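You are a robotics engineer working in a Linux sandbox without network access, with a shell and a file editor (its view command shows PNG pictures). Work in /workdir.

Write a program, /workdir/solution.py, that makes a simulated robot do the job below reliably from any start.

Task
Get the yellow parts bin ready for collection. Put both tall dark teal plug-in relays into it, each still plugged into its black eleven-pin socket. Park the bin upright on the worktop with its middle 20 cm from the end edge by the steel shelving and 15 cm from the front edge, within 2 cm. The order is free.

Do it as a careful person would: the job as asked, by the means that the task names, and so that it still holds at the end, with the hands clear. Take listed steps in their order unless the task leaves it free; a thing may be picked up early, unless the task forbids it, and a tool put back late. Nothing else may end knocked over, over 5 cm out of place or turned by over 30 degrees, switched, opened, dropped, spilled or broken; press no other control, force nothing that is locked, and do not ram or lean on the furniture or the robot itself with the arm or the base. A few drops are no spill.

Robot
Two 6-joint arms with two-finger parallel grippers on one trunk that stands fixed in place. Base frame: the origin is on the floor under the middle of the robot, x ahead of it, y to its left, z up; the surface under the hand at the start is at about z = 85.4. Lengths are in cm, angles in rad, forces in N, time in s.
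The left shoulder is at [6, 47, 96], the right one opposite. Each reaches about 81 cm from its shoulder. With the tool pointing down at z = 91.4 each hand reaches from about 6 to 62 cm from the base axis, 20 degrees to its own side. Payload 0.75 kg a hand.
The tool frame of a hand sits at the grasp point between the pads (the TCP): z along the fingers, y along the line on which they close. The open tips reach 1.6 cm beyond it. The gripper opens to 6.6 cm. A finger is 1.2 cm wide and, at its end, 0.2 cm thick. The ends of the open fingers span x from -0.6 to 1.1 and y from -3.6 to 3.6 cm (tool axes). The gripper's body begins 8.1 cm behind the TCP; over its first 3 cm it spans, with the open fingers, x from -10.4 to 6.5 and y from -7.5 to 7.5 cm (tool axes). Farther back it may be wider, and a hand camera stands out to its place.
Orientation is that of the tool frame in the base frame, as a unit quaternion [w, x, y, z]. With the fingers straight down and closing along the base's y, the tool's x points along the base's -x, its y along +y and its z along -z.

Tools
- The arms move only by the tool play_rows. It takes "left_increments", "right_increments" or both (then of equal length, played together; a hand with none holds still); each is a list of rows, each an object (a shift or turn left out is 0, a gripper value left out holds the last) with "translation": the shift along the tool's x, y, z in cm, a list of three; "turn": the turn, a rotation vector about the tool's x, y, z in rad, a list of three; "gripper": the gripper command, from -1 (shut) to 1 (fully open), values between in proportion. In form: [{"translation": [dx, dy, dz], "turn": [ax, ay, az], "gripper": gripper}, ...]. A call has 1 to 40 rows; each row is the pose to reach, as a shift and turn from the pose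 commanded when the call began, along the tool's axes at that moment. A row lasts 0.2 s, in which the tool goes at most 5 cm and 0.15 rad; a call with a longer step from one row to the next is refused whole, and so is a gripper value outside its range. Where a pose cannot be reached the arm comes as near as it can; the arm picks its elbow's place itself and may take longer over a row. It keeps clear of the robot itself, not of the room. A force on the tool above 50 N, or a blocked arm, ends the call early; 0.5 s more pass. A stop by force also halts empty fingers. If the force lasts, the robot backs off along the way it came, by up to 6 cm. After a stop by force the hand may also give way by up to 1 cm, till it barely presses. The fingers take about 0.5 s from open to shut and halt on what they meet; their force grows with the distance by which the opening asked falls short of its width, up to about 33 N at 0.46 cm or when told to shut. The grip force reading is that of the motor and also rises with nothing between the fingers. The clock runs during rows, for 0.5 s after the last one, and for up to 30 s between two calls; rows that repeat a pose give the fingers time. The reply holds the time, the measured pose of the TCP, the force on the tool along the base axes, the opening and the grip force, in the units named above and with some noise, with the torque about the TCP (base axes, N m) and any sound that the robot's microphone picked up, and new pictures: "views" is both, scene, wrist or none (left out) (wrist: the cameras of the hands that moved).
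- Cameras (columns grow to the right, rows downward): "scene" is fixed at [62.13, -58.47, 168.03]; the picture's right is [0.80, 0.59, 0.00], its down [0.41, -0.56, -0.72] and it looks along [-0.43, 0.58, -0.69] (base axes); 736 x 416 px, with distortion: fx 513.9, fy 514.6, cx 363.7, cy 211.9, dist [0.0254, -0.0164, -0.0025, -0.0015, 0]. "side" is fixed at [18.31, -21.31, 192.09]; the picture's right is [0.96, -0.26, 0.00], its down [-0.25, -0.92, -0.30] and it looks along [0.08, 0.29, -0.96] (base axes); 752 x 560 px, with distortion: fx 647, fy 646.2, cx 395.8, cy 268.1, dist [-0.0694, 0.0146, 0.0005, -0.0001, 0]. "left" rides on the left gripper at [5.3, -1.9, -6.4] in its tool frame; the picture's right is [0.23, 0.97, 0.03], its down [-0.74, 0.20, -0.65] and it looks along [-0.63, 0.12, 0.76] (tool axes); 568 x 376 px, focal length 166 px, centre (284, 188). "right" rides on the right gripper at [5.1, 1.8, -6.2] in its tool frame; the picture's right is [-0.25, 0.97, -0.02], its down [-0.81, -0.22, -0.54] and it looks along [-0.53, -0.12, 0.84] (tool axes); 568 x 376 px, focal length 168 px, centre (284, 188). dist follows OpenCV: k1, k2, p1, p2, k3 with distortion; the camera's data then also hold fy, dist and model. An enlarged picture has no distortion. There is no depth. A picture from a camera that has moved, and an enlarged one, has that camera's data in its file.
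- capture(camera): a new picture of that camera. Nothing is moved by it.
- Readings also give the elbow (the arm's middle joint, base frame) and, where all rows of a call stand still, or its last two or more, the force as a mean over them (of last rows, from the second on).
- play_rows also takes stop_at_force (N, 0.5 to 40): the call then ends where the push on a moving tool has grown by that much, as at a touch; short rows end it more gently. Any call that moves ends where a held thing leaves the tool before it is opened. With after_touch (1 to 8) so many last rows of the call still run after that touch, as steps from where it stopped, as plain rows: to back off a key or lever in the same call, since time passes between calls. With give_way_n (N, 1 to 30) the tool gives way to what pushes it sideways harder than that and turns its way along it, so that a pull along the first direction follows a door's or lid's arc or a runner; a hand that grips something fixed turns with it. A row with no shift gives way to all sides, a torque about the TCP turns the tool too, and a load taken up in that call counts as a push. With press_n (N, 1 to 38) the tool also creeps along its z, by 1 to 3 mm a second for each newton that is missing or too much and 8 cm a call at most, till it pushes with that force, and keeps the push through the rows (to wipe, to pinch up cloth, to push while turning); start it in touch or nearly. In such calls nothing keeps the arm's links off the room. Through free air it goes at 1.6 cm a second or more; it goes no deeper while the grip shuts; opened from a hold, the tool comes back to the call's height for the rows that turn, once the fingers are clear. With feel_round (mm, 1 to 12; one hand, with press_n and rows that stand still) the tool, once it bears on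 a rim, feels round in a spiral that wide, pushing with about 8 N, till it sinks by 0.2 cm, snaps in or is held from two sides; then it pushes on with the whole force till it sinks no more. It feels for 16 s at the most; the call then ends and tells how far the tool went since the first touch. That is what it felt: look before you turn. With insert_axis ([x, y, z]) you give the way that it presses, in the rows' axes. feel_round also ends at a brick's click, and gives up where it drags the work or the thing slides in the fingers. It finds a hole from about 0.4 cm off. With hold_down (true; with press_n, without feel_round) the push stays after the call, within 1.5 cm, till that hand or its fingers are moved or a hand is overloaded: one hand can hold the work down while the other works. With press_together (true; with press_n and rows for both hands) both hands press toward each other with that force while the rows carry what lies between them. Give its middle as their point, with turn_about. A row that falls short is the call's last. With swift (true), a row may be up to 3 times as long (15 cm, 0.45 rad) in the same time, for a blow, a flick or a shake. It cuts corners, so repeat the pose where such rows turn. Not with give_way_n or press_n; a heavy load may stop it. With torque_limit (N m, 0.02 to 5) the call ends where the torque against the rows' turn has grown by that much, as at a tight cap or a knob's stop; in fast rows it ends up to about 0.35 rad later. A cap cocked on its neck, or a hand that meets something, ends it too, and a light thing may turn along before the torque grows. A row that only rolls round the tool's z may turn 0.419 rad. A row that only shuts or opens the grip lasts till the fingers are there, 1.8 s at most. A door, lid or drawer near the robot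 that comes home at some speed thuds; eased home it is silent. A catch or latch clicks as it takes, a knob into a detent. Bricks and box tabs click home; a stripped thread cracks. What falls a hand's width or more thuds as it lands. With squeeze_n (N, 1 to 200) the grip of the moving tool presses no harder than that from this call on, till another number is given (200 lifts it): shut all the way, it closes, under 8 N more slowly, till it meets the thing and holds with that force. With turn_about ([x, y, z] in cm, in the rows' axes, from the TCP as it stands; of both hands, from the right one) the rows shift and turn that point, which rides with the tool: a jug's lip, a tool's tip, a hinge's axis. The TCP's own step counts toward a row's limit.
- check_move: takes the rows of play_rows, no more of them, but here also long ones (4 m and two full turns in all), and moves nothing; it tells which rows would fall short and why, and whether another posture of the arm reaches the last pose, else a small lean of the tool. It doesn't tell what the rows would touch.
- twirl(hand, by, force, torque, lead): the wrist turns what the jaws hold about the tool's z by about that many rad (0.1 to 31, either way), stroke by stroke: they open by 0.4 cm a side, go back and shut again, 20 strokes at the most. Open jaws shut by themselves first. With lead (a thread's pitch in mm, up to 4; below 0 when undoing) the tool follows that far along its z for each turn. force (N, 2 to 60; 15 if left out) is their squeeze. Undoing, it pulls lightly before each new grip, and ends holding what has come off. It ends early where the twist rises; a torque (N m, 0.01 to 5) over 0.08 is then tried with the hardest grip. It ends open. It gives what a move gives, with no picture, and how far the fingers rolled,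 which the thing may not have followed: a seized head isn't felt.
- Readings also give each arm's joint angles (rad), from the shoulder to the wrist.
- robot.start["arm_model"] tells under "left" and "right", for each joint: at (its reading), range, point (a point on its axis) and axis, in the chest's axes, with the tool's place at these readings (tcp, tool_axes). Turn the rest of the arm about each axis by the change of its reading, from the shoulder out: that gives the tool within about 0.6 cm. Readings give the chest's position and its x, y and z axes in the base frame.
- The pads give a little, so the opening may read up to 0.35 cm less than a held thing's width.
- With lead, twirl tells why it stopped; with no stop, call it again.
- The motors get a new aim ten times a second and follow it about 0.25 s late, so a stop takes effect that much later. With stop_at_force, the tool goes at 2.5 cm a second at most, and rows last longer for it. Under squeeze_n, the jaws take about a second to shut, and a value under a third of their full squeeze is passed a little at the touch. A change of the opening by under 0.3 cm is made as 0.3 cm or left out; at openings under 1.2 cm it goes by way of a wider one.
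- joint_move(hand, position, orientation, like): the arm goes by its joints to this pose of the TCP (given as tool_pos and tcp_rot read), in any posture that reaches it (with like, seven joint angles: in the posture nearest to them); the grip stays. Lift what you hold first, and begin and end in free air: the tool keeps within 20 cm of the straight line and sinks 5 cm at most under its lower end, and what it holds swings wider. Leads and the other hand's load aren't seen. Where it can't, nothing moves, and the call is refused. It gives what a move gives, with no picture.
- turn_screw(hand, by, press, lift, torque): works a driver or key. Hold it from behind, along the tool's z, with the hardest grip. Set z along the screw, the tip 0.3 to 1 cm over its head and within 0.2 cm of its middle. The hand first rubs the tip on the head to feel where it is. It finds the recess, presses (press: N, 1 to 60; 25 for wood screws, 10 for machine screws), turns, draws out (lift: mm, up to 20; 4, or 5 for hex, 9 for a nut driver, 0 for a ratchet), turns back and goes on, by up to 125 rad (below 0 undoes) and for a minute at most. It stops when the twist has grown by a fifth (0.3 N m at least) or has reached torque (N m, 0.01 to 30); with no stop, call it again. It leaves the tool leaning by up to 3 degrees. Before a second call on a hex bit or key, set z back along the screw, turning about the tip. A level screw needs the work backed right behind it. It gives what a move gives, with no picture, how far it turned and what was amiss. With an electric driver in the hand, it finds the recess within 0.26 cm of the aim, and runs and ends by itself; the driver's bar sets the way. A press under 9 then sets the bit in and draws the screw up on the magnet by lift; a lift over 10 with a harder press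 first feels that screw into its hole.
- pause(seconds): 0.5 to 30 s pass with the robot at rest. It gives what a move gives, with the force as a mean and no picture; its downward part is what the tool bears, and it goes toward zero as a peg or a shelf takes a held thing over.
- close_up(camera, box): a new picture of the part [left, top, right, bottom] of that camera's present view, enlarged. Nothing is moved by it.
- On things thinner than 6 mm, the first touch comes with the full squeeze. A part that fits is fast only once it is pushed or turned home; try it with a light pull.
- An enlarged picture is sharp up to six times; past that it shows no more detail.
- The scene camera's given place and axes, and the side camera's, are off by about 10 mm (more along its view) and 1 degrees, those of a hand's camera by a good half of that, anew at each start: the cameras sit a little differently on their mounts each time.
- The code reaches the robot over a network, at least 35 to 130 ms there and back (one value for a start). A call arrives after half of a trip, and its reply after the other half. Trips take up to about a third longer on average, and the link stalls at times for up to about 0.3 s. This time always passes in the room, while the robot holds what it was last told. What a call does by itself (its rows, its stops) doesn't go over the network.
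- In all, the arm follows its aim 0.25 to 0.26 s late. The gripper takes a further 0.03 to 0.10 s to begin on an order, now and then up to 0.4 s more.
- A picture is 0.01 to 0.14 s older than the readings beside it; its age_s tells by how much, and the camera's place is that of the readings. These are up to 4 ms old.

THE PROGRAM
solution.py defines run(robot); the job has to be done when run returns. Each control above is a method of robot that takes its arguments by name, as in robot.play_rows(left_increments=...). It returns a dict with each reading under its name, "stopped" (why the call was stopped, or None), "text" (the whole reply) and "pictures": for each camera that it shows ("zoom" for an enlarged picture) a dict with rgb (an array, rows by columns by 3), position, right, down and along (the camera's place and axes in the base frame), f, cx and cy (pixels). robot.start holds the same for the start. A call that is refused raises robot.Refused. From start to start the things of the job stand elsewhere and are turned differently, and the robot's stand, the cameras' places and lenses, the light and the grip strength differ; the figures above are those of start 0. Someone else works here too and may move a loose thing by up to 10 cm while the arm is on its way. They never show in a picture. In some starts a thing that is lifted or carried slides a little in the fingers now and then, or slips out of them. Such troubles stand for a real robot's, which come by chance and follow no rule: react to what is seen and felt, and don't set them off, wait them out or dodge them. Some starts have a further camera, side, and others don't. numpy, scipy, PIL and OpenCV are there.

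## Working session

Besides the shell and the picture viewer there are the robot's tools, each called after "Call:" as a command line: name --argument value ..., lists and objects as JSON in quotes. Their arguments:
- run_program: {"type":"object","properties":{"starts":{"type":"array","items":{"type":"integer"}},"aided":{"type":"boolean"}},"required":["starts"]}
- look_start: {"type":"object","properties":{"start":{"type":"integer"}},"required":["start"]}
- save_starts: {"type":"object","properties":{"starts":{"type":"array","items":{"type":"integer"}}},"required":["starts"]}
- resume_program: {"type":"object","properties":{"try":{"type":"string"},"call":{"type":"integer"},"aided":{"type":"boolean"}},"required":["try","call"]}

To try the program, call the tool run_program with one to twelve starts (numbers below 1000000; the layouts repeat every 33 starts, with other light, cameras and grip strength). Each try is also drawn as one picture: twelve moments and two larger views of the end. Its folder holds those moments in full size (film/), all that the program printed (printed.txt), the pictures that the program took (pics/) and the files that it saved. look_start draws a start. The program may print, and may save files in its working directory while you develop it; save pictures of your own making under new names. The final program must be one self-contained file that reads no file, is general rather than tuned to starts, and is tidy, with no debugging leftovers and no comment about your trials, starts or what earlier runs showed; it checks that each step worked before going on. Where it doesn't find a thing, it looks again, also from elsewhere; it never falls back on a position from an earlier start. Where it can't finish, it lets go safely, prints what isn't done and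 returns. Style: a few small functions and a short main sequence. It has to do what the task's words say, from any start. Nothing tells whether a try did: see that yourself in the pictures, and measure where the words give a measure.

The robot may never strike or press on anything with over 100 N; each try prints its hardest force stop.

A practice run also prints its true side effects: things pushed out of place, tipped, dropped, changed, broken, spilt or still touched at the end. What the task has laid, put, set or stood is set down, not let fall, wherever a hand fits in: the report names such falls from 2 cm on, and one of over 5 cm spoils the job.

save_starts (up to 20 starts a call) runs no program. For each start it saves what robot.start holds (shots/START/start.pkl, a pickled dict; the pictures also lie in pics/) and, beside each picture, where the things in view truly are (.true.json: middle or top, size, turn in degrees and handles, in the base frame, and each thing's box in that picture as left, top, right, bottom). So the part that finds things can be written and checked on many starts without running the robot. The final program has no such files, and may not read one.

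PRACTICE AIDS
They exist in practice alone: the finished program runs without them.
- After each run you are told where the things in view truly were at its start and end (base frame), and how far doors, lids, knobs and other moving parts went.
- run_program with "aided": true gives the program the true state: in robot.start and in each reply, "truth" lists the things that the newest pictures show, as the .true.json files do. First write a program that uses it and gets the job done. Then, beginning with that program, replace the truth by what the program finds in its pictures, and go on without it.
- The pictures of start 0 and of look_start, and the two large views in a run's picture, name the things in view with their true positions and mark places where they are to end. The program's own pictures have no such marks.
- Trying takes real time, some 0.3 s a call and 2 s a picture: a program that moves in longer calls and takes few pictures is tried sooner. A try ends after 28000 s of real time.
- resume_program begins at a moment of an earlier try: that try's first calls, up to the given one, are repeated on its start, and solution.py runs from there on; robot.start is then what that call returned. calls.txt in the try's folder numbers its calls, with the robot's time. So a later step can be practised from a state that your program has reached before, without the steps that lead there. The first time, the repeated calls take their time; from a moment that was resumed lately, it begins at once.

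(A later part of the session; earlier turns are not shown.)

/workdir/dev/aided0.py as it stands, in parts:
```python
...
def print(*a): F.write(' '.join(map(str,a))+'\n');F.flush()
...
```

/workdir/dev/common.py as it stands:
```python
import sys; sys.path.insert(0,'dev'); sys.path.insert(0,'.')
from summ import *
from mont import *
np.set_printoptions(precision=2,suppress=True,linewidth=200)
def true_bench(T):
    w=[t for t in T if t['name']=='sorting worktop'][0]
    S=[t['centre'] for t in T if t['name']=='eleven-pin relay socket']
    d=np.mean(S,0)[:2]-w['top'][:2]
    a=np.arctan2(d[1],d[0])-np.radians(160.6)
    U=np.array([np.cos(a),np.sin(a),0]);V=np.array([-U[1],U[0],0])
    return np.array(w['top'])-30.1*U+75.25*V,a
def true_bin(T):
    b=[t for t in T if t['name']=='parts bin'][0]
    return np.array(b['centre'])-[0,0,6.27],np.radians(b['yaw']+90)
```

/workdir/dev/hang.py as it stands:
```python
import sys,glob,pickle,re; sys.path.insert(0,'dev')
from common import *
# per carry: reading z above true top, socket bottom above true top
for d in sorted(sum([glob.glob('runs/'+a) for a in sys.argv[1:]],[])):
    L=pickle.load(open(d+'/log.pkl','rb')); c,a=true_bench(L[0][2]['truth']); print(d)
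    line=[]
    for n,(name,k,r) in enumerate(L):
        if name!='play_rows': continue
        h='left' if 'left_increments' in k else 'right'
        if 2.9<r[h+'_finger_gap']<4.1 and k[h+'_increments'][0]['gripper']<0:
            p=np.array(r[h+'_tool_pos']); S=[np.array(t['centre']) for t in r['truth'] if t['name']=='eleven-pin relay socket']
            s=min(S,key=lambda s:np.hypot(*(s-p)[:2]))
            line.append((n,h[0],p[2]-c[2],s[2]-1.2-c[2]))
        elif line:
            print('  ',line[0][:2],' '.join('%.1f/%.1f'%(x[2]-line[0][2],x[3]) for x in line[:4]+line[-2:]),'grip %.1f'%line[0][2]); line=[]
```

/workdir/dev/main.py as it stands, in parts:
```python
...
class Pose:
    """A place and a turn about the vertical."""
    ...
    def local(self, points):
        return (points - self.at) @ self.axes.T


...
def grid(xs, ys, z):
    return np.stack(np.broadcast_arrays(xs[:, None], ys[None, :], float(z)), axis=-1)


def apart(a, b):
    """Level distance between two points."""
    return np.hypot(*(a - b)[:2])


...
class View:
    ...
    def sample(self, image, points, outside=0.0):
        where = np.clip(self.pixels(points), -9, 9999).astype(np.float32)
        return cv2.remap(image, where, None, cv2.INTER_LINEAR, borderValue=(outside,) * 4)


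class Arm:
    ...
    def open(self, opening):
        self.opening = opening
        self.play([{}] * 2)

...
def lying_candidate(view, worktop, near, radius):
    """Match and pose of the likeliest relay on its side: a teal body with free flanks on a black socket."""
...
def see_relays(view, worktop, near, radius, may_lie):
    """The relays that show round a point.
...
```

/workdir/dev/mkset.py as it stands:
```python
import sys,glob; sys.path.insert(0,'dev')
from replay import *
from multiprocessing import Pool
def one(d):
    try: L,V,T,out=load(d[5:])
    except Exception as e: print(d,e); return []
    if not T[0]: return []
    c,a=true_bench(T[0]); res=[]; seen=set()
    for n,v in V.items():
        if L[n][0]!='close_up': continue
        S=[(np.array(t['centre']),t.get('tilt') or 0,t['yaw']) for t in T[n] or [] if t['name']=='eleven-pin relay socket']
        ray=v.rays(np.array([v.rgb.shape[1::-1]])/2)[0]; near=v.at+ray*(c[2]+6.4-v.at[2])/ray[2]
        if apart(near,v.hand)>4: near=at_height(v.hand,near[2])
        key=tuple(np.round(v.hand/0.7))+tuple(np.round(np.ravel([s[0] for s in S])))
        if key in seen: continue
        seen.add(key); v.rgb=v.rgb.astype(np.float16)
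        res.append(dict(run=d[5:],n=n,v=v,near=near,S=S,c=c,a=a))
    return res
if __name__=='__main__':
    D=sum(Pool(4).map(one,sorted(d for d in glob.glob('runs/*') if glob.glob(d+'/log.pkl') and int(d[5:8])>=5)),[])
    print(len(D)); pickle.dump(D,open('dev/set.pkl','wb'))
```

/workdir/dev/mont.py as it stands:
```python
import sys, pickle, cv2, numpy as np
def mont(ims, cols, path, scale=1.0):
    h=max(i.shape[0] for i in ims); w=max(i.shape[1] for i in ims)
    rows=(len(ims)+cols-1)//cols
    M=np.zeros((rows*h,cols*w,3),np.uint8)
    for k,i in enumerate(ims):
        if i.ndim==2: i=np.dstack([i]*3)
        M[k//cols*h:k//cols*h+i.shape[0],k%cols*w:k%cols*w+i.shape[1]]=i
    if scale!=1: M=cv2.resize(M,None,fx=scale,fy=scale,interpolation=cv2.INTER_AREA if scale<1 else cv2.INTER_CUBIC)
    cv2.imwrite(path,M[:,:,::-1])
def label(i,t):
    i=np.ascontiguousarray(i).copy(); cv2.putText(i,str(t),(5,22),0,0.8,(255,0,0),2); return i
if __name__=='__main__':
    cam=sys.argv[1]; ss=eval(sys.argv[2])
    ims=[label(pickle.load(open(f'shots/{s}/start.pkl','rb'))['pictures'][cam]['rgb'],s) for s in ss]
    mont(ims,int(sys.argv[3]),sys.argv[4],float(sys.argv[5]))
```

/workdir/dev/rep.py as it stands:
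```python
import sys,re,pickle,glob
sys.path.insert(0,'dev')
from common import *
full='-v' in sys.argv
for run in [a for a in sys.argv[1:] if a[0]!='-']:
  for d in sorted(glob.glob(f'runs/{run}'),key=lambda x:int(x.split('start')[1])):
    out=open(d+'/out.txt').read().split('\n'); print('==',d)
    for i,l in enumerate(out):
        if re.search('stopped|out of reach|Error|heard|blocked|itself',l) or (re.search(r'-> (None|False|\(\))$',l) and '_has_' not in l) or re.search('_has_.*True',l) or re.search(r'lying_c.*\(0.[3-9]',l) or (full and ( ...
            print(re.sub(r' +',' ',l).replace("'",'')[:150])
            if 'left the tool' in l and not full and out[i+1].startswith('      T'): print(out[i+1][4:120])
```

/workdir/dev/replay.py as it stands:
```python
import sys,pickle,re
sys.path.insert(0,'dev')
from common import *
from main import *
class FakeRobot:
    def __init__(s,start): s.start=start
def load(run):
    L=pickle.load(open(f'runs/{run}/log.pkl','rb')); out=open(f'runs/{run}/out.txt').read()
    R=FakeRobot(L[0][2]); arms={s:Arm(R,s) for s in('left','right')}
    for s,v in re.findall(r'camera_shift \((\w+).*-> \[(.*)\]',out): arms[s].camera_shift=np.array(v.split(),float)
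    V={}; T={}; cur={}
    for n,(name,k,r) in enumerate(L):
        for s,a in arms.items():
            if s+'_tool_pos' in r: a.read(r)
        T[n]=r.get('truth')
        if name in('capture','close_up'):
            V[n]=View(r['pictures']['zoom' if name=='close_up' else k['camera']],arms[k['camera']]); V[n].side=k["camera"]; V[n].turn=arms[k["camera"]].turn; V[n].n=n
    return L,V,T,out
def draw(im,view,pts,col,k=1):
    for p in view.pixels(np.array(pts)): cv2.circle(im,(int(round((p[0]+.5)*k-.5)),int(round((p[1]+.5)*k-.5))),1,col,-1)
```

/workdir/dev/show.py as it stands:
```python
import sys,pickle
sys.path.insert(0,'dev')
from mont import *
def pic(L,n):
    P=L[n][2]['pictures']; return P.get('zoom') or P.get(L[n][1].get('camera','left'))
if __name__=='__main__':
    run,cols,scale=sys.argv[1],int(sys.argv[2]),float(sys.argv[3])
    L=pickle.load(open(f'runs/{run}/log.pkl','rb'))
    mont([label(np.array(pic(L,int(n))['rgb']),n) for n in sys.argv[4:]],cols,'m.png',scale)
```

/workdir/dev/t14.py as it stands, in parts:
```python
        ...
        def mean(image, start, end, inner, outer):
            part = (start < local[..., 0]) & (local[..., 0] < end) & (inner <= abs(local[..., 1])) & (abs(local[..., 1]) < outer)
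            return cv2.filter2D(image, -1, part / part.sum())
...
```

Call:
run_program --starts '[18,21,27,28,41,47]' --aided true

```text
start 18: the program ran to its end; ended at 347 s after 256 calls; force stops 0; side effects: none; picture: runs/012_start18/film.png
truly, at the start (base frame, cm): eleven-pin relay socket middle [28.3, -25.4, 87.2], turned -91.0 degrees; parts bin middle [45.6, -4.7, 92.2], turned -90.0 degrees; eleven-pin relay socket middle [28.2, -29.6, 87.2], turned -91.0 degrees; sorting worktop top [50.7, -35.5, 86.0], turned -90.0 degrees; relay test button middle [28.3, -25.9, 94.2], slid to -0.0 (shut 0.0, open 0.2); relay test button middle [28.2, -30.1, 94.2], slid to -0.0 (shut 0.0, open 0.2); teal plug-in relay middle [28.3, -25.4, 90.5], turned -91.0 degrees; teal plug-in relay middle [28.2, -29.6, 90.5], turned -91.0 degrees; eight-pin relay socket middle [27.8, -20.5, 87.2], turned -87.0 degrees; miniature relay middle [37.4, -16.3, 87.0], turned -96.0 degrees; miniature relay middle [37.0, -19.5, 87.0], turned -90.0 degrees; relay armature middle [35.7, -23.3, 87.5], slid to -0.0 (shut 0.0, open 0.2); eight-pin relay middle [38.3, -23.3, 87.7], turned -90.0 degrees; relay armature middle [36.3, -27.0, 87.5], slid to -0.0 (shut 0.0, open 0.2); eleven-pin relay middle [38.9, -26.9, 87.7], turned -88.0 degrees; relay armature middle [36.1, -30.7, 87.5], slid to -0.0 (shut 0.0, open 0.2)
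truly, at the end (base frame, cm): eleven-pin relay socket middle [40.2, 19.8, 87.6], turned -2.0 degrees; parts bin middle [35.9, 20.0, 92.2], turned -89.0 degrees; eleven-pin relay socket middle [30.8, 19.5, 87.6], turned -1.0 degrees; sorting worktop top [50.7, -35.5, 86.0], turned -90.0 degrees; overload stop button middle [35.4, -34.6, 92.6], slid to -0.0 (shut 0.0, open 0.2); 0.1-30 s delay dial middle [34.1, -46.5, 98.5], turned to 0.0 degrees (shut -135.0, open 135.0); overload relay middle [28.0, -36.9, 89.3], turned -90.0 degrees; relay test button middle [31.3, 19.5, 94.6], slid to -0.0 (shut 0.0, open 0.2); timer release catch middle [32.1, -46.7, 95.1], turned to -0.0 degrees (shut 0.0, open 16.0); pneumatic timer middle [34.1, -46.5, 95.6], turned -85.0 degrees; 10-180 s delay dial middle [25.1, -44.4, 91.3], turned to -0.0 degrees (shut -135.0, open 135.0); overload relay middle [35.2, -36.2, 89.3], turned -87.0 degrees; teal plug-in relay middle [30.8, 19.5, 90.9], turned -2.0 degrees; pneumatic timer middle [25.1, -44.4, 88.4], turned -84.0 degrees; eight-pin relay socket middle [27.8, -20.5, 87.2], turned -87.0 degrees; relay armature middle [36.1, -30.7, 87.5], slid to -0.0 (shut 0.0, open 0.2)
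truly, parts that move: relay test button slides from 0 (shut) to 2 (open) mm: -0 at the start, -0 to -0 on the way, -0 at the end; relay armature slides from 0 (shut) to 2 (open) mm: -0 at the start, -0 to -0 on the way, -0 at the end; 0.1-30 s delay dial turns from -135 (shut) to 135 (open) degrees: 0 at the start, 0 to 0 on the way, 0 at the end; timer release catch turns from 0 (shut) to 16 (open) degrees: -0 at the start, -0 to -0 on the way, -0 at the end; 10-180 s delay dial turns from -135 (shut) to 135 (open) degrees: -0 at the start, -0 to -0 on the way, -0 at the end; overload stop button slides from 0 (shut) to 2 (open) mm: -0 at the start, -0 to -0 on the way, -0 at the end; overload reset button slides from 0 (shut) to 2 (open) mm: -0 at the start, -0 to -0 on the way, -0 at the end; right screw box flap turns from 0 (shut) to 112 (open) degrees: 112 at the start, 112 to 112 on the way, 112 at the end

start 21: the program ran to its end; ended at 330 s after 233 calls; force stops 0; side effects: none; picture: runs/012_start21/film.png
truly, at the start (base frame, cm): eleven-pin relay socket middle [39.4, -21.2, 86.5], turned -89.0 degrees; parts bin middle [47.7, 5.4, 91.6], turned -89.0 degrees; eleven-pin relay socket middle [39.4, -25.3, 86.5], turned -89.0 degrees; sorting worktop top [62.0, -30.7, 85.3], turned -89.0 degrees; relay test button middle [39.4, -21.7, 93.6], slid to -0.0 (shut 0.0, open 0.2); relay test button middle [39.4, -25.8, 93.6], slid to -0.0 (shut 0.0, open 0.2); teal plug-in relay middle [39.4, -21.2, 89.9], turned -89.0 degrees; teal plug-in relay middle [39.4, -25.3, 89.9], turned -89.0 degrees; eight-pin relay socket middle [38.8, -16.2, 86.5], turned -85.0 degrees; relay armature middle [46.7, -18.9, 86.9], slid to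 -0.0 (shut 0.0, open 0.2); miniature relay middle [48.0, -15.0, 86.4], turned -89.0 degrees; miniature relay middle [48.3, -11.8, 86.4], turned -95.0 degrees; overload relay middle [39.4, -32.6, 88.6], turned -88.0 degrees; eight-pin relay middle [49.4, -18.8, 87.1], turned -89.0 degrees; relay armature middle [47.4, -22.6, 86.9], slid to -0.0 (shut 0.0, open 0.2); eleven-pin relay middle [50.0, -22.4, 87.1], turned -87.0 degrees
truly, at the end (base frame, cm): eleven-pin relay socket middle [50.2, 23.8, 86.9], turned -3.0 degrees; parts bin middle [45.2, 24.0, 91.6], turned -91.0 degrees; eleven-pin relay socket middle [44.5, 22.7, 87.6], turned 172.0 degrees; sorting worktop top [62.0, -30.7, 85.3], turned -89.0 degrees; 10-180 s delay dial middle [36.7, -43.0, 90.6], turned to -0.0 degrees (shut -135.0, open 135.0); 0.1-30 s delay dial middle [45.8, -42.1, 97.9], turned to 0.0 degrees (shut -135.0, open 135.0); overload relay middle [39.4, -32.6, 88.6], turned -88.0 degrees; relay test button middle [37.5, 23.7, 88.0], slid to -0.0 (shut 0.0, open 0.2); pneumatic timer middle [45.8, -42.1, 95.0], turned -84.0 degrees; teal plug-in relay middle [41.2, 23.2, 87.5], turned -145.0 degrees; relay test button middle [50.7, 23.6, 94.0], slid to -0.0 (shut 0.0, open 0.2); timer release catch middle [34.6, -42.6, 87.2], turned to -0.0 degrees (shut 0.0, open 16.0); pneumatic timer middle [36.7, -43.0, 87.8], turned -101.0 degrees; teal plug-in relay middle [50.2, 23.8, 90.3], turned -3.0 degrees; overload relay middle [46.6, -31.7, 88.6], turned -86.0 degrees; control relay middle [45.6, -42.1, 89.0], turned -84.0 degrees
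truly, parts that move: relay test button slides from 0 (shut) to 2 (open) mm: -0 at the start, -0 to -0 on the way, -0 at the end; relay armature slides from 0 (shut) to 2 (open) mm: -0 at the start, -0 to -0 on the way, -0 at the end; 10-180 s delay dial turns from -135 (shut) to 135 (open) degrees: -0 at the start, -0 to -0 on the way, -0 at the end; 0.1-30 s delay dial turns from -135 (shut) to 135 (open) degrees: 0 at the start, 0 to 0 on the way, 0 at the end; timer release catch turns from 0 (shut) to 16 (open) degrees: -0 at the start, -0 to -0 on the way, -0 at the end; overload stop button slides from 0 (shut) to 2 (open) mm: -0 at the start, -0 to -0 on the way, -0 at the end; timer release catch turns from 0 (shut) to 16 (open) degrees: -0 at the start, -0 to -0 on the way, -0 at the end; timer release catch turns from 0 (shut) to 16 (open) degrees: -0 at the start, -0 to -0 on the way, -0 at the end

start 27: the program ran to its end; ended at 240 s after 161 calls; force stops 0; side effects: none; picture: runs/012_start27/film.png
truly, at the start (base frame, cm): eleven-pin relay socket middle [36.1, -24.1, 87.1], turned -96.0 degrees; parts bin middle [48.2, 6.8, 92.2], turned -96.0 degrees; eleven-pin relay socket middle [35.6, -28.2, 87.1], turned -96.0 degrees; sorting worktop top [57.4, -36.3, 85.9], turned -96.0 degrees; relay test button middle [35.5, -28.7, 94.2], slid to -0.0 (shut 0.0, open 0.2); teal plug-in relay middle [36.1, -24.1, 90.5], turned -96.0 degrees; eight-pin relay socket middle [36.1, -19.1, 87.1], turned -92.0 degrees; teal plug-in relay middle [35.6, -28.2, 90.5], turned -96.0 degrees; relay armature middle [44.6, -15.8, 87.0], slid to -0.0 (shut 0.0, open 0.2); relay armature middle [43.9, -19.1, 87.0], slid to -0.0 (shut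 0.0, open 0.2); miniature relay middle [46.0, -15.9, 87.0], turned -102.0 degrees; relay armature middle [43.6, -22.7, 87.4], slid to -0.0 (shut 0.0, open 0.2); miniature relay middle [45.3, -19.1, 87.0], turned -96.0 degrees; eight-pin relay middle [46.2, -23.0, 87.6], turned -96.0 degrees; relay armature middle [43.8, -26.5, 87.4], slid to -0.0 (shut 0.0, open 0.2); overload relay middle [34.7, -35.5, 89.2], turned -95.0 degrees
truly, at the end (base frame, cm): eleven-pin relay socket middle [52.7, 20.0, 87.5], turned -6.0 degrees; parts bin middle [47.7, 20.7, 92.2], turned -96.0 degrees; eleven-pin relay socket middle [43.7, 20.9, 87.5], turned -6.0 degrees; sorting worktop top [57.4, -36.3, 85.9], turned -96.0 degrees; relay test button middle [44.2, 21.0, 94.5], slid to -0.0 (shut 0.0, open 0.2); overload relay middle [34.7, -35.5, 89.2], turned -95.0 degrees; 10-180 s delay dial middle [31.3, -43.7, 91.2], turned to -0.0 degrees (shut -135.0, open 135.0); 0.1-30 s delay dial middle [39.9, -45.7, 98.5], turned to 0.0 degrees (shut -135.0, open 135.0); timer release catch middle [37.8, -45.6, 95.0], turned to -0.0 degrees (shut 0.0, open 16.0); pneumatic timer middle [39.9, -45.7, 95.6], turned -91.0 degrees; teal plug-in relay middle [43.7, 21.0, 90.9], turned -6.0 degrees; pneumatic timer middle [31.3, -43.7, 88.4], turned -98.0 degrees; timer release catch middle [29.2, -43.4, 87.8], turned to -0.0 degrees (shut 0.0, open 16.0); overload relay middle [42.0, -35.5, 89.2], turned -93.0 degrees; eight-pin relay socket middle [36.1, -19.1, 87.1], turned -92.0 degrees; relay test button middle [53.2, 20.0, 94.5], slid to -0.0 (shut 0.0, open 0.2)
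truly, parts that move: relay test button slides from 0 (shut) to 2 (open) mm: -0 at the start, -0 to -0 on the way, -0 at the end; relay armature slides from 0 (shut) to 2 (open) mm: -0 at the start, -0 to -0 on the way, -0 at the end; 10-180 s delay dial turns from -135 (shut) to 135 (open) degrees: -0 at the start, -0 to -0 on the way, -0 at the end; 0.1-30 s delay dial turns from -135 (shut) to 135 (open) degrees: 0 at the start, 0 to 0 on the way, 0 at the end; timer release catch turns from 0 (shut) to 16 (open) degrees: -0 at the start, -0 to -0 on the way, -0 at the end; timer release catch turns from 0 (shut) to 16 (open) degrees: -0 at the start, -0 to -0 on the way, -0 at the end; overload stop button slides from 0 (shut) to 2 (open) mm: -0 at the start, -0 to -0 on the way, -0 at the end; overload reset button slides from 0 (shut) to 2 (open) mm: -0 at the start, -0 to -0 on the way, -0 at the end

start 28: the program ran to its end; ended at 258 s after 180 calls; force stops 0; side effects: none; picture: runs/012_start28/film.png
truly, at the start (base frame, cm): eleven-pin relay socket middle [34.9, -13.7, 85.6], turned -95.0 degrees; parts bin middle [43.3, 18.9, 90.6], turned -95.0 degrees; eleven-pin relay socket middle [34.5, -17.8, 85.6], turned -95.0 degrees; sorting worktop top [56.5, -25.4, 84.4], turned -95.0 degrees; 0.1-30 s delay dial middle [39.1, -35.1, 96.9], turned to 0.0 degrees (shut -135.0, open 135.0); pneumatic timer middle [39.1, -35.1, 94.1], turned -90.0 degrees; timer release catch middle [37.0, -35.1, 93.5], turned to -0.0 degrees (shut 0.0, open 16.0); front carton flap middle [42.3, -49.1, 92.5], turned to 128.0 degrees (shut 0.0, open 128.0); label flap middle [35.6, -52.7, 90.5], turned to -0.0 degrees (shut 0.0, open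 100.0); auxiliary contact block middle [29.3, -48.2, 86.3], turned -96.0 degrees; 10-180 s delay dial middle [30.1, -33.1, 89.7], turned to -0.0 degrees (shut -135.0, open 135.0); auxiliary contact block middle [29.9, -42.9, 86.3], turned -95.0 degrees; safety transformer middle [38.2, -45.3, 87.5], turned -96.0 degrees; bell transformer middle [36.9, -52.8, 87.4], turned -94.0 degrees; level timer range dial middle [29.5, -64.0, 90.8], turned to -0.0 degrees (shut -135.0, open 135.0); level timer mode dial middle [28.2, -63.9, 90.8], turned to -0.0 degrees (shut -135.0, open 135.0)
truly, at the end (base frame, cm): eleven-pin relay socket middle [50.5, 29.9, 86.0], turned -10.0 degrees; parts bin middle [45.4, 30.7, 90.6], turned -97.0 degrees; eleven-pin relay socket middle [41.3, 30.1, 86.0], turned -8.0 degrees; sorting worktop top [56.5, -25.4, 84.4], turned -95.0 degrees; 0.1-30 s delay dial middle [39.1, -35.1, 96.9], turned to 0.0 degrees (shut -135.0, open 135.0); timer release catch middle [37.0, -35.1, 93.5], turned to -0.0 degrees (shut 0.0, open 16.0); 10-180 s delay dial middle [30.1, -33.1, 89.7], turned to -0.0 degrees (shut -135.0, open 135.0); pneumatic timer middle [39.1, -35.1, 94.1], turned -90.0 degrees; relay test button middle [41.8, 30.1, 93.0], slid to -0.0 (shut 0.0, open 0.2); pneumatic timer middle [30.1, -33.1, 86.8], turned -116.0 degrees; timer release catch middle [28.2, -32.2, 86.3], turned to -0.0 degrees (shut 0.0, open 16.0); overload relay middle [33.7, -25.0, 87.7], turned -94.0 degrees; teal plug-in relay middle [41.3, 30.2, 89.3], turned -9.0 degrees; auxiliary contact block middle [29.9, -42.9, 86.3], turned -95.0 degrees; control relay middle [39.0, -35.1, 88.1], turned -90.0 degrees; relay test button middle [51.0, 29.8, 93.0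], slid to -0.0 (shut 0.0, open 0.2)
truly, parts that move: 0.1-30 s delay dial turns from -135 (shut) to 135 (open) degrees: 0 at the start, 0 to 0 on the way, 0 at the end; timer release catch turns from 0 (shut) to 16 (open) degrees: -0 at the start, -0 to -0 on the way, -0 at the end; front carton flap turns from 0 (shut) to 128 (open) degrees: 128 at the start, 128 to 128 on the way, 128 at the end; label flap turns from 0 (shut) to 100 (open) degrees: -0 at the start, -0 to -0 on the way, -0 at the end; 10-180 s delay dial turns from -135 (shut) to 135 (open) degrees: -0 at the start, -0 to -0 on the way, -0 at the end; level timer range dial turns from -135 (shut) to 135 (open) degrees: -0 at the start, -0 to -0 on the way, -0 at the end; level timer mode dial turns from -135 (shut) to 135 (open) degrees: -0 at the start, -0 to -0 on the way, -0 at the end; timer release catch turns from 0 (shut) to 16 (open) degrees: -0 at the start, -0 to -0 on the way, -0 at the end

start 41: the program ran to its end; ended at 279 s after 193 calls; force stops 0; side effects: none; picture: runs/012_start41/film.png
truly, at the start (base frame, cm): eleven-pin relay socket middle [29.4, -28.6, 86.9], turned -92.0 degrees; parts bin middle [42.1, 0.5, 92.0], turned -92.0 degrees; eleven-pin relay socket middle [29.1, -32.7, 86.9], turned -92.0 degrees; sorting worktop top [51.4, -39.4, 85.7], turned -92.0 degrees; relay test button middle [29.3, -29.1, 94.0], slid to -0.0 (shut 0.0, open 0.2); relay test button middle [29.1, -33.2, 94.0], slid to -0.0 (shut 0.0, open 0.2); teal plug-in relay middle [29.4, -28.6, 90.3], turned -92.0 degrees; teal plug-in relay middle [29.1, -32.7, 90.3], turned -92.0 degrees; eight-pin relay socket middle [29.0, -23.6, 86.9], turned -88.0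 degrees; relay armature middle [36.8, -26.7, 87.2], slid to -0.0 (shut 0.0, open 0.2); relay armature middle [36.8, -23.1, 86.8], slid to -0.0 (shut 0.0, open 0.2); relay armature middle [37.3, -19.7, 86.8], slid to -0.0 (shut 0.0, open 0.2); eight-pin relay middle [39.4, -26.8, 87.4], turned -92.0 degrees; miniature relay middle [38.3, -22.9, 86.8], turned -92.0 degrees; relay armature middle [37.3, -30.4, 87.2], slid to -0.0 (shut 0.0, open 0.2); miniature relay middle [38.8, -19.7, 86.8], turned -98.0 degrees
truly, at the end (base frame, cm): eleven-pin relay socket middle [43.6, 15.6, 87.3], turned -1.0 degrees; parts bin middle [38.5, 16.3, 92.0], turned -92.0 degrees; eleven-pin relay socket middle [34.4, 16.5, 87.3], turned -2.0 degrees; sorting worktop top [51.4, -39.4, 85.7], turned -92.0 degrees; relay test button middle [34.8, 16.5, 94.3], slid to -0.0 (shut 0.0, open 0.2); overload relay middle [28.7, -40.0, 89.0], turned -91.0 degrees; 0.1-30 s delay dial middle [34.5, -49.8, 98.3], turned to 0.0 degrees (shut -135.0, open 135.0); eight-pin relay socket middle [29.0, -23.6, 86.9], turned -88.0 degrees; teal plug-in relay middle [34.4, 16.5, 90.7], turned -2.0 degrees; timer release catch middle [32.5, -49.9, 94.8], turned to -0.0 degrees (shut 0.0, open 16.0); pneumatic timer middle [34.5, -49.8, 95.4], turned -87.0 degrees; overload relay middle [35.9, -39.5, 89.0], turned -89.0 degrees; 10-180 s delay dial middle [25.8, -49.2, 91.0], turned to -0.0 degrees (shut -135.0, open 135.0); relay armature middle [37.3, -30.4, 87.2], slid to -0.0 (shut 0.0, open 0.2); relay armature middle [37.0, -34.1, 87.2], slid to -0.0 (shut 0.0, open 0.2); relay armature middle [36.8, -26.7, 87.2], slid to -0.0 (shut 0.0, open 0.2)
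truly, parts that move: relay test button slides from 0 (shut) to 2 (open) mm: -0 at the start, -0 to -0 on the way, -0 at the end; relay armature slides from 0 (shut) to 2 (open) mm: -0 at the start, -0 to -0 on the way, -0 at the end; 0.1-30 s delay dial turns from -135 (shut) to 135 (open) degrees: 0 at the start, 0 to 0 on the way, 0 at the end; timer release catch turns from 0 (shut) to 16 (open) degrees: -0 at the start, -0 to -0 on the way, -0 at the end; 10-180 s delay dial turns from -135 (shut) to 135 (open) degrees: -0 at the start, -0 to -0 on the way, -0 at the end; overload stop button slides from 0 (shut) to 2 (open) mm: -0 at the start, -0 to -0 on the way, -0 at the end; overload reset button slides from 0 (shut) to 2 (open) mm: -0 at the start, -0 to -0 on the way, -0 at the end; right screw box flap turns from 0 (shut) to 112 (open) degrees: 112 at the start, 112 to 112 on the way, 112 at the end

start 47: the program ran to its end; ended at 247 s after 161 calls; force stops 0; side effects: none; picture: runs/012_start47/film.png
truly, at the start (base frame, cm): eleven-pin relay socket middle [37.1, -19.0, 85.4], turned -85.0 degrees; parts bin middle [42.5, 9.7, 90.5], turned -85.0 degrees; eleven-pin relay socket middle [37.4, -23.2, 85.4], turned -85.0 degrees; sorting worktop top [60.3, -27.1, 84.2], turned -85.0 degrees; relay test button middle [37.2, -19.5, 92.5], slid to -0.0 (shut 0.0, open 0.2); relay test button middle [37.4, -23.7, 92.5], slid to -0.0 (shut 0.0, open 0.2); teal plug-in relay middle [37.1, -19.0, 88.8], turned -85.0 degrees; teal plug-in relay middle [37.4, -23.2, 88.8], turned -85.0 degrees; eight-pin relay socket middle [36.2, -14.1, 85.4], turned -82.0 degrees; relay armature middle [44.3, -16.3, 85.7], slid to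 -0.0 (shut 0.0, open 0.2); miniature relay middle [45.4, -9.1, 85.3], turned -91.0 degrees; miniature relay middle [45.3, -12.3, 85.3], turned -85.0 degrees; eight-pin relay middle [46.9, -16.1, 85.9], turned -85.0 degrees; relay armature middle [45.2, -19.9, 85.7], slid to -0.0 (shut 0.0, open 0.2); overload relay middle [37.8, -30.5, 87.5], turned -84.0 degrees; eleven-pin relay middle [47.8, -19.6, 85.9], turned -83.0 degrees
truly, at the end (base frame, cm): eleven-pin relay socket middle [45.2, 26.9, 85.8], turned 2.0 degrees; parts bin middle [40.5, 26.7, 90.5], turned -85.0 degrees; eleven-pin relay socket middle [36.5, 26.2, 85.8], turned 5.0 degrees; sorting worktop top [60.3, -27.1, 84.2], turned -85.0 degrees; overload stop button middle [37.9, -28.8, 90.8], slid to -0.0 (shut 0.0, open 0.2); relay test button middle [37.0, 26.2, 92.9], slid to -0.0 (shut 0.0, open 0.2); 0.1-30 s delay dial middle [44.8, -39.5, 96.8], turned to 0.0 degrees (shut -135.0, open 135.0); 10-180 s delay dial middle [37.0, -40.6, 89.5], turned to -0.0 degrees (shut -135.0, open 135.0); teal plug-in relay middle [36.5, 26.1, 89.2], turned 5.0 degrees; timer release catch middle [42.8, -39.9, 93.3], turned to -0.0 degrees (shut 0.0, open 16.0); overload relay middle [37.8, -30.5, 87.5], turned -84.0 degrees; pneumatic timer middle [44.8, -39.5, 93.9], turned -80.0 degrees; relay test button middle [45.7, 26.9, 92.9], slid to -0.0 (shut 0.0, open 0.2); pneumatic timer middle [37.0, -40.6, 86.7], turned -78.0 degrees; timer release catch middle [35.0, -41.1, 86.1], turned to -0.0 degrees (shut 0.0, open 16.0); teal plug-in relay middle [45.2, 26.9, 89.2], turned 3.0 degrees
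truly, parts that move: relay test button slides from 0 (shut) to 2 (open) mm: -0 at the start, -0 to -0 on the way, -0 at the end; relay armature slides from 0 (shut) to 2 (open) mm: -0 at the start, -0 to -0 on the way, -0 at the end; 0.1-30 s delay dial turns from -135 (shut) to 135 (open) degrees: 0 at the start, 0 to 0 on the way, 0 at the end; 10-180 s delay dial turns from -135 (shut) to 135 (open) degrees: -0 at the start, -0 to -0 on the way, -0 at the end; timer release catch turns from 0 (shut) to 16 (open) degrees: -0 at the start, -0 to -0 on the way, -0 at the end; timer release catch turns from 0 (shut) to 16 (open) degrees: -0 at the start, -0 to -0 on the way, -0 at the end; overload stop button slides from 0 (shut) to 2 (open) mm: -0 at the start, -0 to -0 on the way, -0 at the end; overload reset button slides from 0 (shut) to 2 (open) mm: -0 at the start, -0 to -0 on the way, -0 at the end
```

```bash
cd /workdir && cp dev/main.py dev/main_v4.py; cat >> dev/rep.py <<'E'
    try:
        L=pickle.load(open(d+'/log.pkl','rb')); c,a=true_bench(L[0][2]['truth']); U=np.array([np.cos(a),np.sin(a),0]);V=np.array([-U[1],U[0],0])
        T=[r['truth'] for *_,r in L if any(t['name']=='parts bin' for t in r.get('truth',[]))][-1]; b=true_bin(T)[0]
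        print('   bin off %.1f %.1f'%((b-c)@U-15,(b-c)@V+20),'relays',[((np.array(t['centre'])-b).round(1).tolist(),t.get('tilt')) for t in T if t['name']=='eleven-pin relay socket'])
    except Exception as e: print(e)
E
python3 dev/rep.py '012_*'; python3 dev/hang.py '012_*' | cut -c1-100
```

```text
== runs/012_start18
* close_in (left) -> None
* see_relays (V127) -> ()
* see_relays (V128) -> ()
* see_relays (V131) -> ()
* see_relays (V132) -> ()
* see_relays (V192) -> ()
* see_relays (V193) -> ()
 204 272.6 l [31.7, 1.95, 108.61] gap 0.0 22.4 Fz 9.6 heard: thud stopped in row 10 (left hand): the held thing left the tool; the commanded 
  T ('elev', [33.8, 0.2, 87.2], -50.0, 0)
* move_relay () -> False
* see_relays (V213) -> ()
* see_relays (V217) -> ()
* see_relays (V218) -> ()
   bin off 0.1 0.2 relays [([4.3, -0.2, 1.7], 0), ([-5.1, -0.5, 1.7], 0)]
== runs/012_start21
 78 98.9 r [39.26, -20.61, 97.3] gap 0.0 16.8 Fz -0.2 press_n insert_axis stopped in row 1 (right hand): the held thing left the tool; the commanded 
  T ('elev', [40.9, -19.9, 86.5], -65.0, 0)
* move_relay () -> False
* hand_over () -> None
* lying_candidate (V83) -> (0.32, <45.3 -38.2 88.7 -85d L>)
* lying_candidate (V85) -> (0.43, <44.7 -37.2 88.7 -75d L>)
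 158 218.9 r [39.18, -24.86, 97.51] gap 0.0 17.3 Fz 0.3 stopped in row 1 (right hand): the held thing left the tool; the commanded 
  T ('elev', [39.9, -25.2, 87.2], 86.0, 91)
* move_relay () -> False
* hand_over () -> None
* lying_candidate (V163) -> (0.59, <39.6 -18.7 88.7 85d L>)
* lying_candidate (V165) -> (0.52, <38.8 -18.7 88.7 90d L>)
* lying_candidate (V167) -> (0.58, <39.6 -19.7 88.7 80d L>)
* lying_candidate (V169) -> (0.60, <40.2 -20.5 88.7 80d L>)
* lying_candidate (V171) -> (0.61, <40.2 -20.9 88.7 80d L>)
* lying_candidate (V196) -> (0.55, <42.0 0.4 88.7 100d L>)
* lying_candidate (V198) -> (0.45, <42.6 0.6 88.7 105d L>)
* lying_candidate (V200) -> (0.44, <42.6 0.6 88.7 105d L>)
   bin off -0.6 -0.2 relays [([5.0, -0.2, 1.6], 0), ([-0.7, -1.3, 2.3], 90)]
== runs/012_start27
   bin off -0.3 0.5 relays [([5.0, -0.7, 1.6], 0), ([-4.0, 0.2, 1.6], 0)]
== runs/012_start28
* see_relays (V71) -> ()
* see_relays (V72) -> ()
* see_relays (V139) -> ()
* see_relays (V140) -> ()
   bin off -0.3 -0.2 relays [([5.1, -0.8, 1.7], 0), ([-4.1, -0.6, 1.7], 0)]
== runs/012_start41
* see_bin (V24) -> None
* close_in (left) -> None
   bin off 0.1 -0.1 relays [([5.1, -0.7, 1.6], 0), ([-4.1, 0.2, 1.6], 0)]
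== runs/012_start47
* see_relays (V127) -> ()
   bin off -0.1 0.0 relays [([4.7, 0.2, 1.6], 0), ([-4.0, -0.5, 1.6], 0)]
runs/012_start18
   (108, 'r') 0.0/0.0 5.3/5.2 6.3/6.2 5.2/5.1 0.0/0.0 0.0/0.0 grip 5.9
   (140, 'l') 0.0/0.0 17.4/17.4 16.8/17.1 15.4/15.7 0.3/0.5 0.3/0.5 grip 6.0
   (174, 'r') 0.0/0.0 4.6/4.5 5.0/4.9 4.4/4.4 0.0/0.0 0.0/0.0 grip 5.8
   (203, 'l') 0.0/0.0 0.0/0.0 grip 6.8
   (228, 'l') 0.0/0.0 17.9/17.8 17.4/17.5 15.9/16.0 0.4/0.5 0.4/0.5 grip 6.2
runs/012_start21
   (76, 'r') 0.0/0.0 0.0/0.0 grip 7.1
   (96, 'r') 0.0/0.0 4.5/4.5 6.3/6.1 4.4/4.2 0.3/0.2 0.3/0.2 grip 7.1
   (119, 'l') 0.0/0.0 15.6/15.7 16.7/17.1 14.6/15.1 0.1/0.5 0.1/0.5 grip 6.6
   (155, 'r') 0.0/0.0 5.2/1.2 0.0/0.0 5.2/1.2 grip 6.9
   (177, 'r') 0.0/0.7 4.7/5.5 6.2/6.7 5.1/5.6 0.3/0.8 0.3/0.8 grip 3.4
   (204, 'l') 0.0/0.7 14.3/15.0 17.9/18.5 18.3/19.6 2.5/3.9 2.5/3.9 grip 3.4
runs/012_start27
   (51, 'r') 0.0/-0.0 5.1/5.1 6.2/6.2 5.2/5.2 0.0/-0.0 0.0/-0.0 grip 5.9
   (76, 'l') 0.0/-0.0 16.5/16.5 17.9/17.9 15.3/15.4 0.4/0.5 0.4/0.5 grip 6.0
   (110, 'r') 0.0/-0.0 4.6/4.6 5.2/5.2 4.3/4.3 0.0/-0.0 0.0/-0.0 grip 5.9
   (133, 'l') 0.0/-0.0 16.1/16.1 16.1/16.1 14.7/14.7 0.4/0.4 0.4/0.4 grip 6.2
runs/012_start28
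   (53, 'r') 0.0/-0.0 4.2/4.1 5.3/5.4 4.2/4.3 -0.2/-0.0 -0.2/-0.0 grip 5.6
   (82, 'l') 0.0/-0.0 17.9/17.9 16.7/17.1 15.2/15.6 0.0/0.4 0.0/0.4 grip 6.3
   (118, 'r') 0.0/-0.0 6.6/6.5 8.6/8.8 7.6/7.8 -0.2/-0.0 -0.2/-0.0 grip 6.0
   (151, 'l') 0.0/-0.0 20.0/20.0 18.7/19.2 17.2/17.7 0.1/0.5 0.0/0.5 grip 6.2
runs/012_start41
   (86, 'r') 0.0/0.0 5.2/5.2 6.2/6.2 5.1/5.2 -0.1/0.0 -0.1/0.0 grip 6.2
   (110, 'l') 0.0/0.0 16.4/16.4 16.5/16.5 14.9/14.9 0.5/0.4 0.5/0.4 grip 6.3
   (143, 'r') 0.0/0.0 4.8/4.8 5.2/5.3 4.5/4.6 -0.0/0.0 -0.1/0.0 grip 5.8
   (166, 'l') 0.0/0.0 16.3/16.3 16.3/16.3 14.9/14.9 0.9/0.9 0.5/0.4 grip 6.0
runs/012_start47
   (50, 'r') 0.0/0.0 4.7/4.7 6.2/6.2 5.1/5.1 -0.0/0.0 -0.0/0.0 grip 6.4
   (74, 'l') 0.0/0.0 17.5/17.5 16.6/16.7 15.1/15.2 0.3/0.4 0.3/0.4 grip 6.3
   (108, 'r') 0.0/0.0 4.4/4.5 5.5/5.6 4.4/4.5 -0.0/0.0 -0.0/0.0 grip 6.2
   (133, 'l') 0.0/0.0 16.3/16.3 16.5/16.6 15.0/15.1 0.4/0.4 0.4/0.4 grip 6.1
```

```bash
cd /workdir && grep -B14 -m1 'close_in (left) -> None' runs/012_start18/out.txt | tr -s ' ' | cut -c1-110;  grep -B7 -m1 'close_in (left) -> None' runs/012_start41/out.txt | tr -s ' ' | cut -c1-110; grep -A6 '^ *155 ' runs/012_start21/out.txt | tr -s ' ' | cut -c1-110; cat > dev/show2.py <<'E'
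import sys,pickle
sys.path.insert(0,'dev')
from show import *
ims=[]
for spec in sys.argv[3:]:
    run,ns=spec.split(':'); L=pickle.load(open(f'runs/{run}/log.pkl','rb'))
    ims+=[label(np.array(pic(L,int(n))['rgb']),run.split('start')[1]+':'+n) for n in ns.split(',')]
mont(ims,int(sys.argv[1]),'m.png',float(sys.argv[2]))
E
python3 dev/show2.py 3 0.7 012_start18:127,131,192,217 012_start28:71 012_start47:127 012_start41:24 012_start21:157,85
```

```text
 24 31.4 l [41.54, 3.31, 102.26] gap 6.6 0.1 Fz -10.0
* see_bin (V25) -> <44.5 -3.4 85.4 0d>
 26 32.6 l [40.88, 3.67, 100.54] gap 6.6 0.0 Fz 9.6
* see_bin (V27) -> <43.5 -3.4 85.4 0d>
 28 33.7 l [39.86, 3.69, 100.64] gap 6.6 0.0 Fz 8.8
* see_bin (V29) -> <46.8 -3.2 85.4 1d>
 30 35.0 l [39.64, 3.87, 103.79] gap 6.6 0.1 Fz -11.2
 31 36.4 l [37.41, 5.59, 108.23] gap 6.6 0.1 Fz -9.3
* see_bin (V32) -> <45.5 -3.7 85.4 1d>
 33 38.1 l [40.46, 4.26, 105.13] gap 6.6 0.0 Fz 6.0
 34 39.3 l [41.28, 3.34, 102.76] gap 6.6 0.0 Fz 6.0
* see_bin (V35) -> <44.8 -3.4 85.4 0d>
 36 40.4 l [41.03, 3.61, 100.5] gap 6.6 0.1 Fz 9.2
* see_bin (V37) -> <43.6 -3.4 85.4 0d>
* close_in (left) -> None
* survey () -> (<24.6 38.0 85.2 -3d>, <42.8 0.3 85.2 -3d>)
 21 28.8 l [41.96, 8.73, 110.15] gap 6.61 0.1 Fz -8.9
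* see_bin (V22) -> <42.2 1.2 85.2 -6d>
 23 30.5 l [43.24, 8.2, 100.57] gap 6.61 0.1 Fz 6.1
 T ('part', [39.3, -4.6, 92.0], -91.0, 0)
 T ('part', [39.2, -4.7, 92.0], -91.0, 0)
* see_bin (V24) -> None
* close_in (left) -> None
 155 216.0 r [39.39, -24.64, 92.22] gap 3.41 22.2 Fz 1.8
 T ('elev', [39.2, -25.6, 86.5], -87.0, 0)
* close_in (right) -> <39.4 -24.7 92.3 87d>
 156 217.6 r [39.16, -24.85, 97.46] gap 3.5 0.1 Fz -8.6
 T ('elev', [39.7, -25.9, 87.7], -72.0, 73)
 T ('elev', [39.8, -25.4, 87.2], -92.0, 87)
* relay_has_slid (right) -> False
```

View /workdir/m.png

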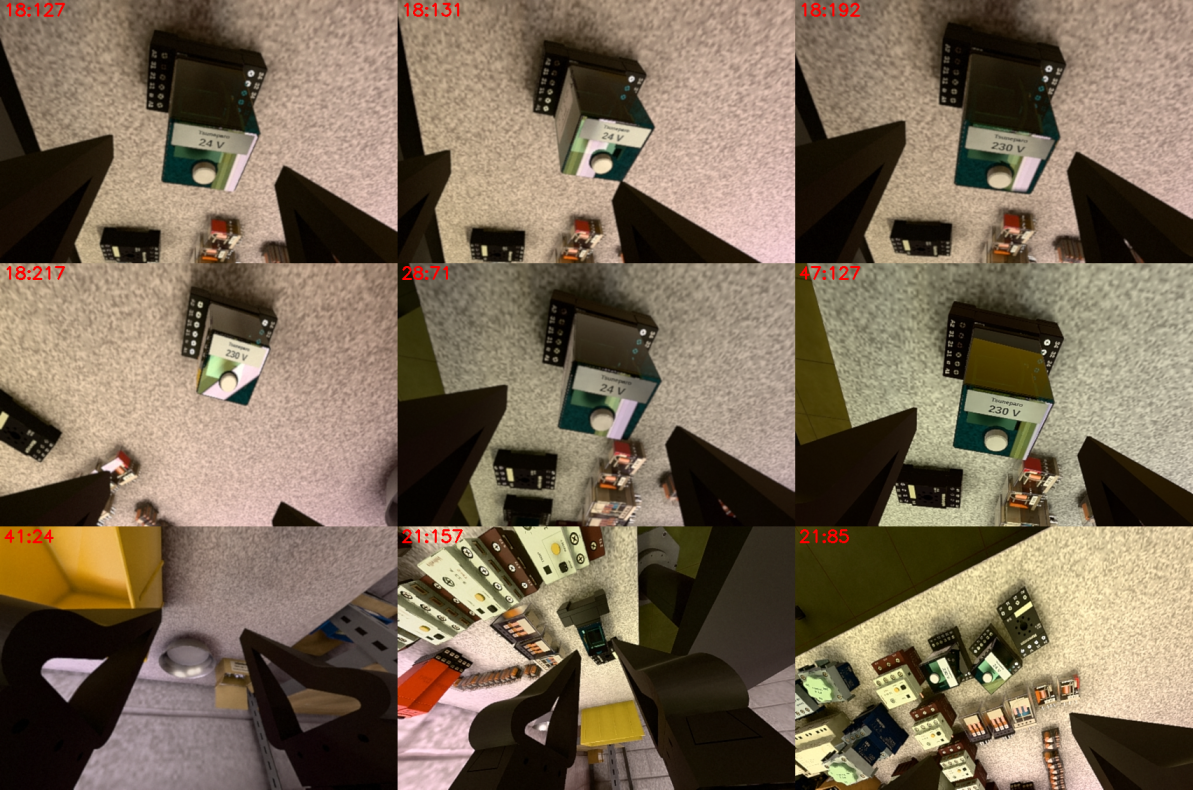

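```bash
cd /workdir && sed -i 's/Pool(4)/Pool(2)/' dev/mkset.py && python3 dev/mkset.py | tail -1 && python3 dev/t31.py && cat > dev/t35.py <<'E'
import sys,time,os; sys.path.insert(0,'dev')
os.environ['OMP_NUM_THREADS']='1'; os.environ['OPENBLAS_NUM_THREADS']='1'
from replay import *
from multiprocessing import Pool
cv2.setNumThreads(0)
D=pickle.load(open('dev/set.pkl','rb'))
def one(i):
    d=D[i]; v=d['v']; v.rgb=v.rgb.astype(np.float32); W=Pose(d['c'],d['a'])
    for s,tilt,yaw in d['S']:
        if tilt<10: see_relays(v,W,d['near'],20,False); break
    m,r=lying_candidate(v,W,d['near'],20)
    true=any(tilt>50 and apart(s,r.at)<6.5 for s,tilt,_ in d['S'])
    pale=np.percentile(v.rgb[v.clear>0],75,axis=0)
    c=(v.sample(v.rgb,r.at+grid(np.arange(-1.5,3.5,.2),np.arange(-1.5,1.5,.2),0)@r.axes)/pale).reshape(-1,3)
    t=(np.minimum(c[:,1],c[:,2])-c[:,0])/(c[:,1]+.03)>0.1
    return true,round(float(m),2),d['run'],d['n'],W.local(r.at)[:2].round().tolist(),round(float(t.mean()),2),np.percentile(c[t,2]/c[t,1],[20,50,80]).round(2).tolist() if t.any() else 0
if __name__=='__main__':
    R=Pool(2).map(one,range(len(D)))
    T=sorted(r for r in R if r[0]); print(len(T),[r[1] for r in T])
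    for r in T[::4]: print(*r)
    for r in sorted(r for r in R if not r[0])[-8:]: print(*r)
E
python3 dev/t35.py
```

```text
399
384 true pct [0.06 0.46 0.63 0.76 0.86 0.95] time 0.3358427757593986
[(0.06, '011_start21', 151), (0.19, '012_start21', 62), (0.3, '012_start18', 213), (0.45, '008_start12', 65), (0.46, '012_start28', 71), (0.49, '012_start18', 127), (0.5, '012_start18', 217), (0.52, '012_start18', 131), (0.57, '008_start6', 62), (0.6, '012_start28', 139), (0.62, '012_start28', 75), (0.63, '012_start47', 127)]
err [-0.03 -0.01 -0.11] [0.44 0.95 0.42] [1.48 3.18 2.54]
false [(0.73, '011_start21', 268, [52.0, -60.0, 97.0]), (0.7, '011_start21', 253, [51.0, -59.0, 96.0]), (0.64, '011_start13', 68, [48.0, -45.0, 93.0]), (0.59, '011_start21', 183, [46.0, -13.0, 91.0]), (0.58, '011_start21', 86, [52.0, -37.0, 95.0]), (0.58, '012_start21', 169, [44.0, -21.0, 93.0])]
47 [0.38, 0.39, 0.42, 0.42, 0.42, 0.43, 0.44, 0.44, 0.44, 0.46, 0.46, 0.5, 0.5, 0.51, 0.52, 0.53, 0.54, 0.54, 0.55, 0.55, 0.55, 0.56, 0.57, 0.58, 0.58, 0.58, 0.59, 0.6, 0.6, 0.61, 0.62, 0.62, 0.62, 0.63, 0.63, 0.64, 0.64, 0.64, 0.65, 0.65, 0.65, 0.65, 0.66, 0.66, 0.7, 0.73, 0.73]
True 0.38 007_start2 156 [9.0, -36.0] 0.27 [0.9, 1.28, 1.77]
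True 0.42 008_start8 75 [10.0, -45.0] 0.37 [0.71, 0.92, 1.19]
True 0.44 012_start21 200 [11.0, -44.0] 0.27 [0.35, 0.66, 0.89]
True 0.5 008_start8 88 [11.0, -53.0] 0.42 [0.8, 0.98, 1.17]
True 0.54 008_start3 93 [10.0, -53.0] 0.28 [0.66, 0.76, 0.92]
True 0.55 012_start21 196 [11.0, -44.0] 0.34 [0.64, 0.81, 0.89]
True 0.58 008_start8 91 [11.0, -53.0] 0.43 [0.97, 1.08, 1.13]
True 0.6 011_start21 209 [8.0, -42.0] 0.36 [0.67, 0.89, 1.04]
True 0.62 011_start21 179 [7.0, -65.0] 0.39 [0.71, 0.84, 0.99]
True 0.64 008_start8 63 [10.0, -45.0] 0.6 [0.69, 0.87, 1.05]
True 0.65 011_start21 187 [7.0, -67.0] 0.53 [0.61, 0.82, 1.11]
True 0.7 008_start6 89 [8.0, -55.0] 0.54 [0.99, 1.26, 1.32]
False 0.47 012_start21 62 [8.0, -60.0] 0.6 [0.63, 0.81, 1.14]
False 0.48 011_start21 239 [6.0, -46.0] 0.24 [0.84, 0.96, 1.01]
False 0.48 012_start28 75 [8.0, -70.0] 0.17 [0.56, 0.72, 0.86]
False 0.49 012_start28 139 [11.0, -50.0] 0.55 [0.8, 1.02, 1.04]
False 0.53 012_start18 127 [12.0, -42.0] 0.51 [0.77, 0.99, 1.03]
False 0.53 012_start21 165 [7.0, -63.0] 0.56 [0.62, 0.81, 0.94]
False 0.57 012_start18 192 [12.0, -43.0] 0.55 [0.79, 1.0, 1.02]
False 0.6 012_start21 163 [8.0, -63.0] 0.39 [0.68, 0.81, 0.9]
```

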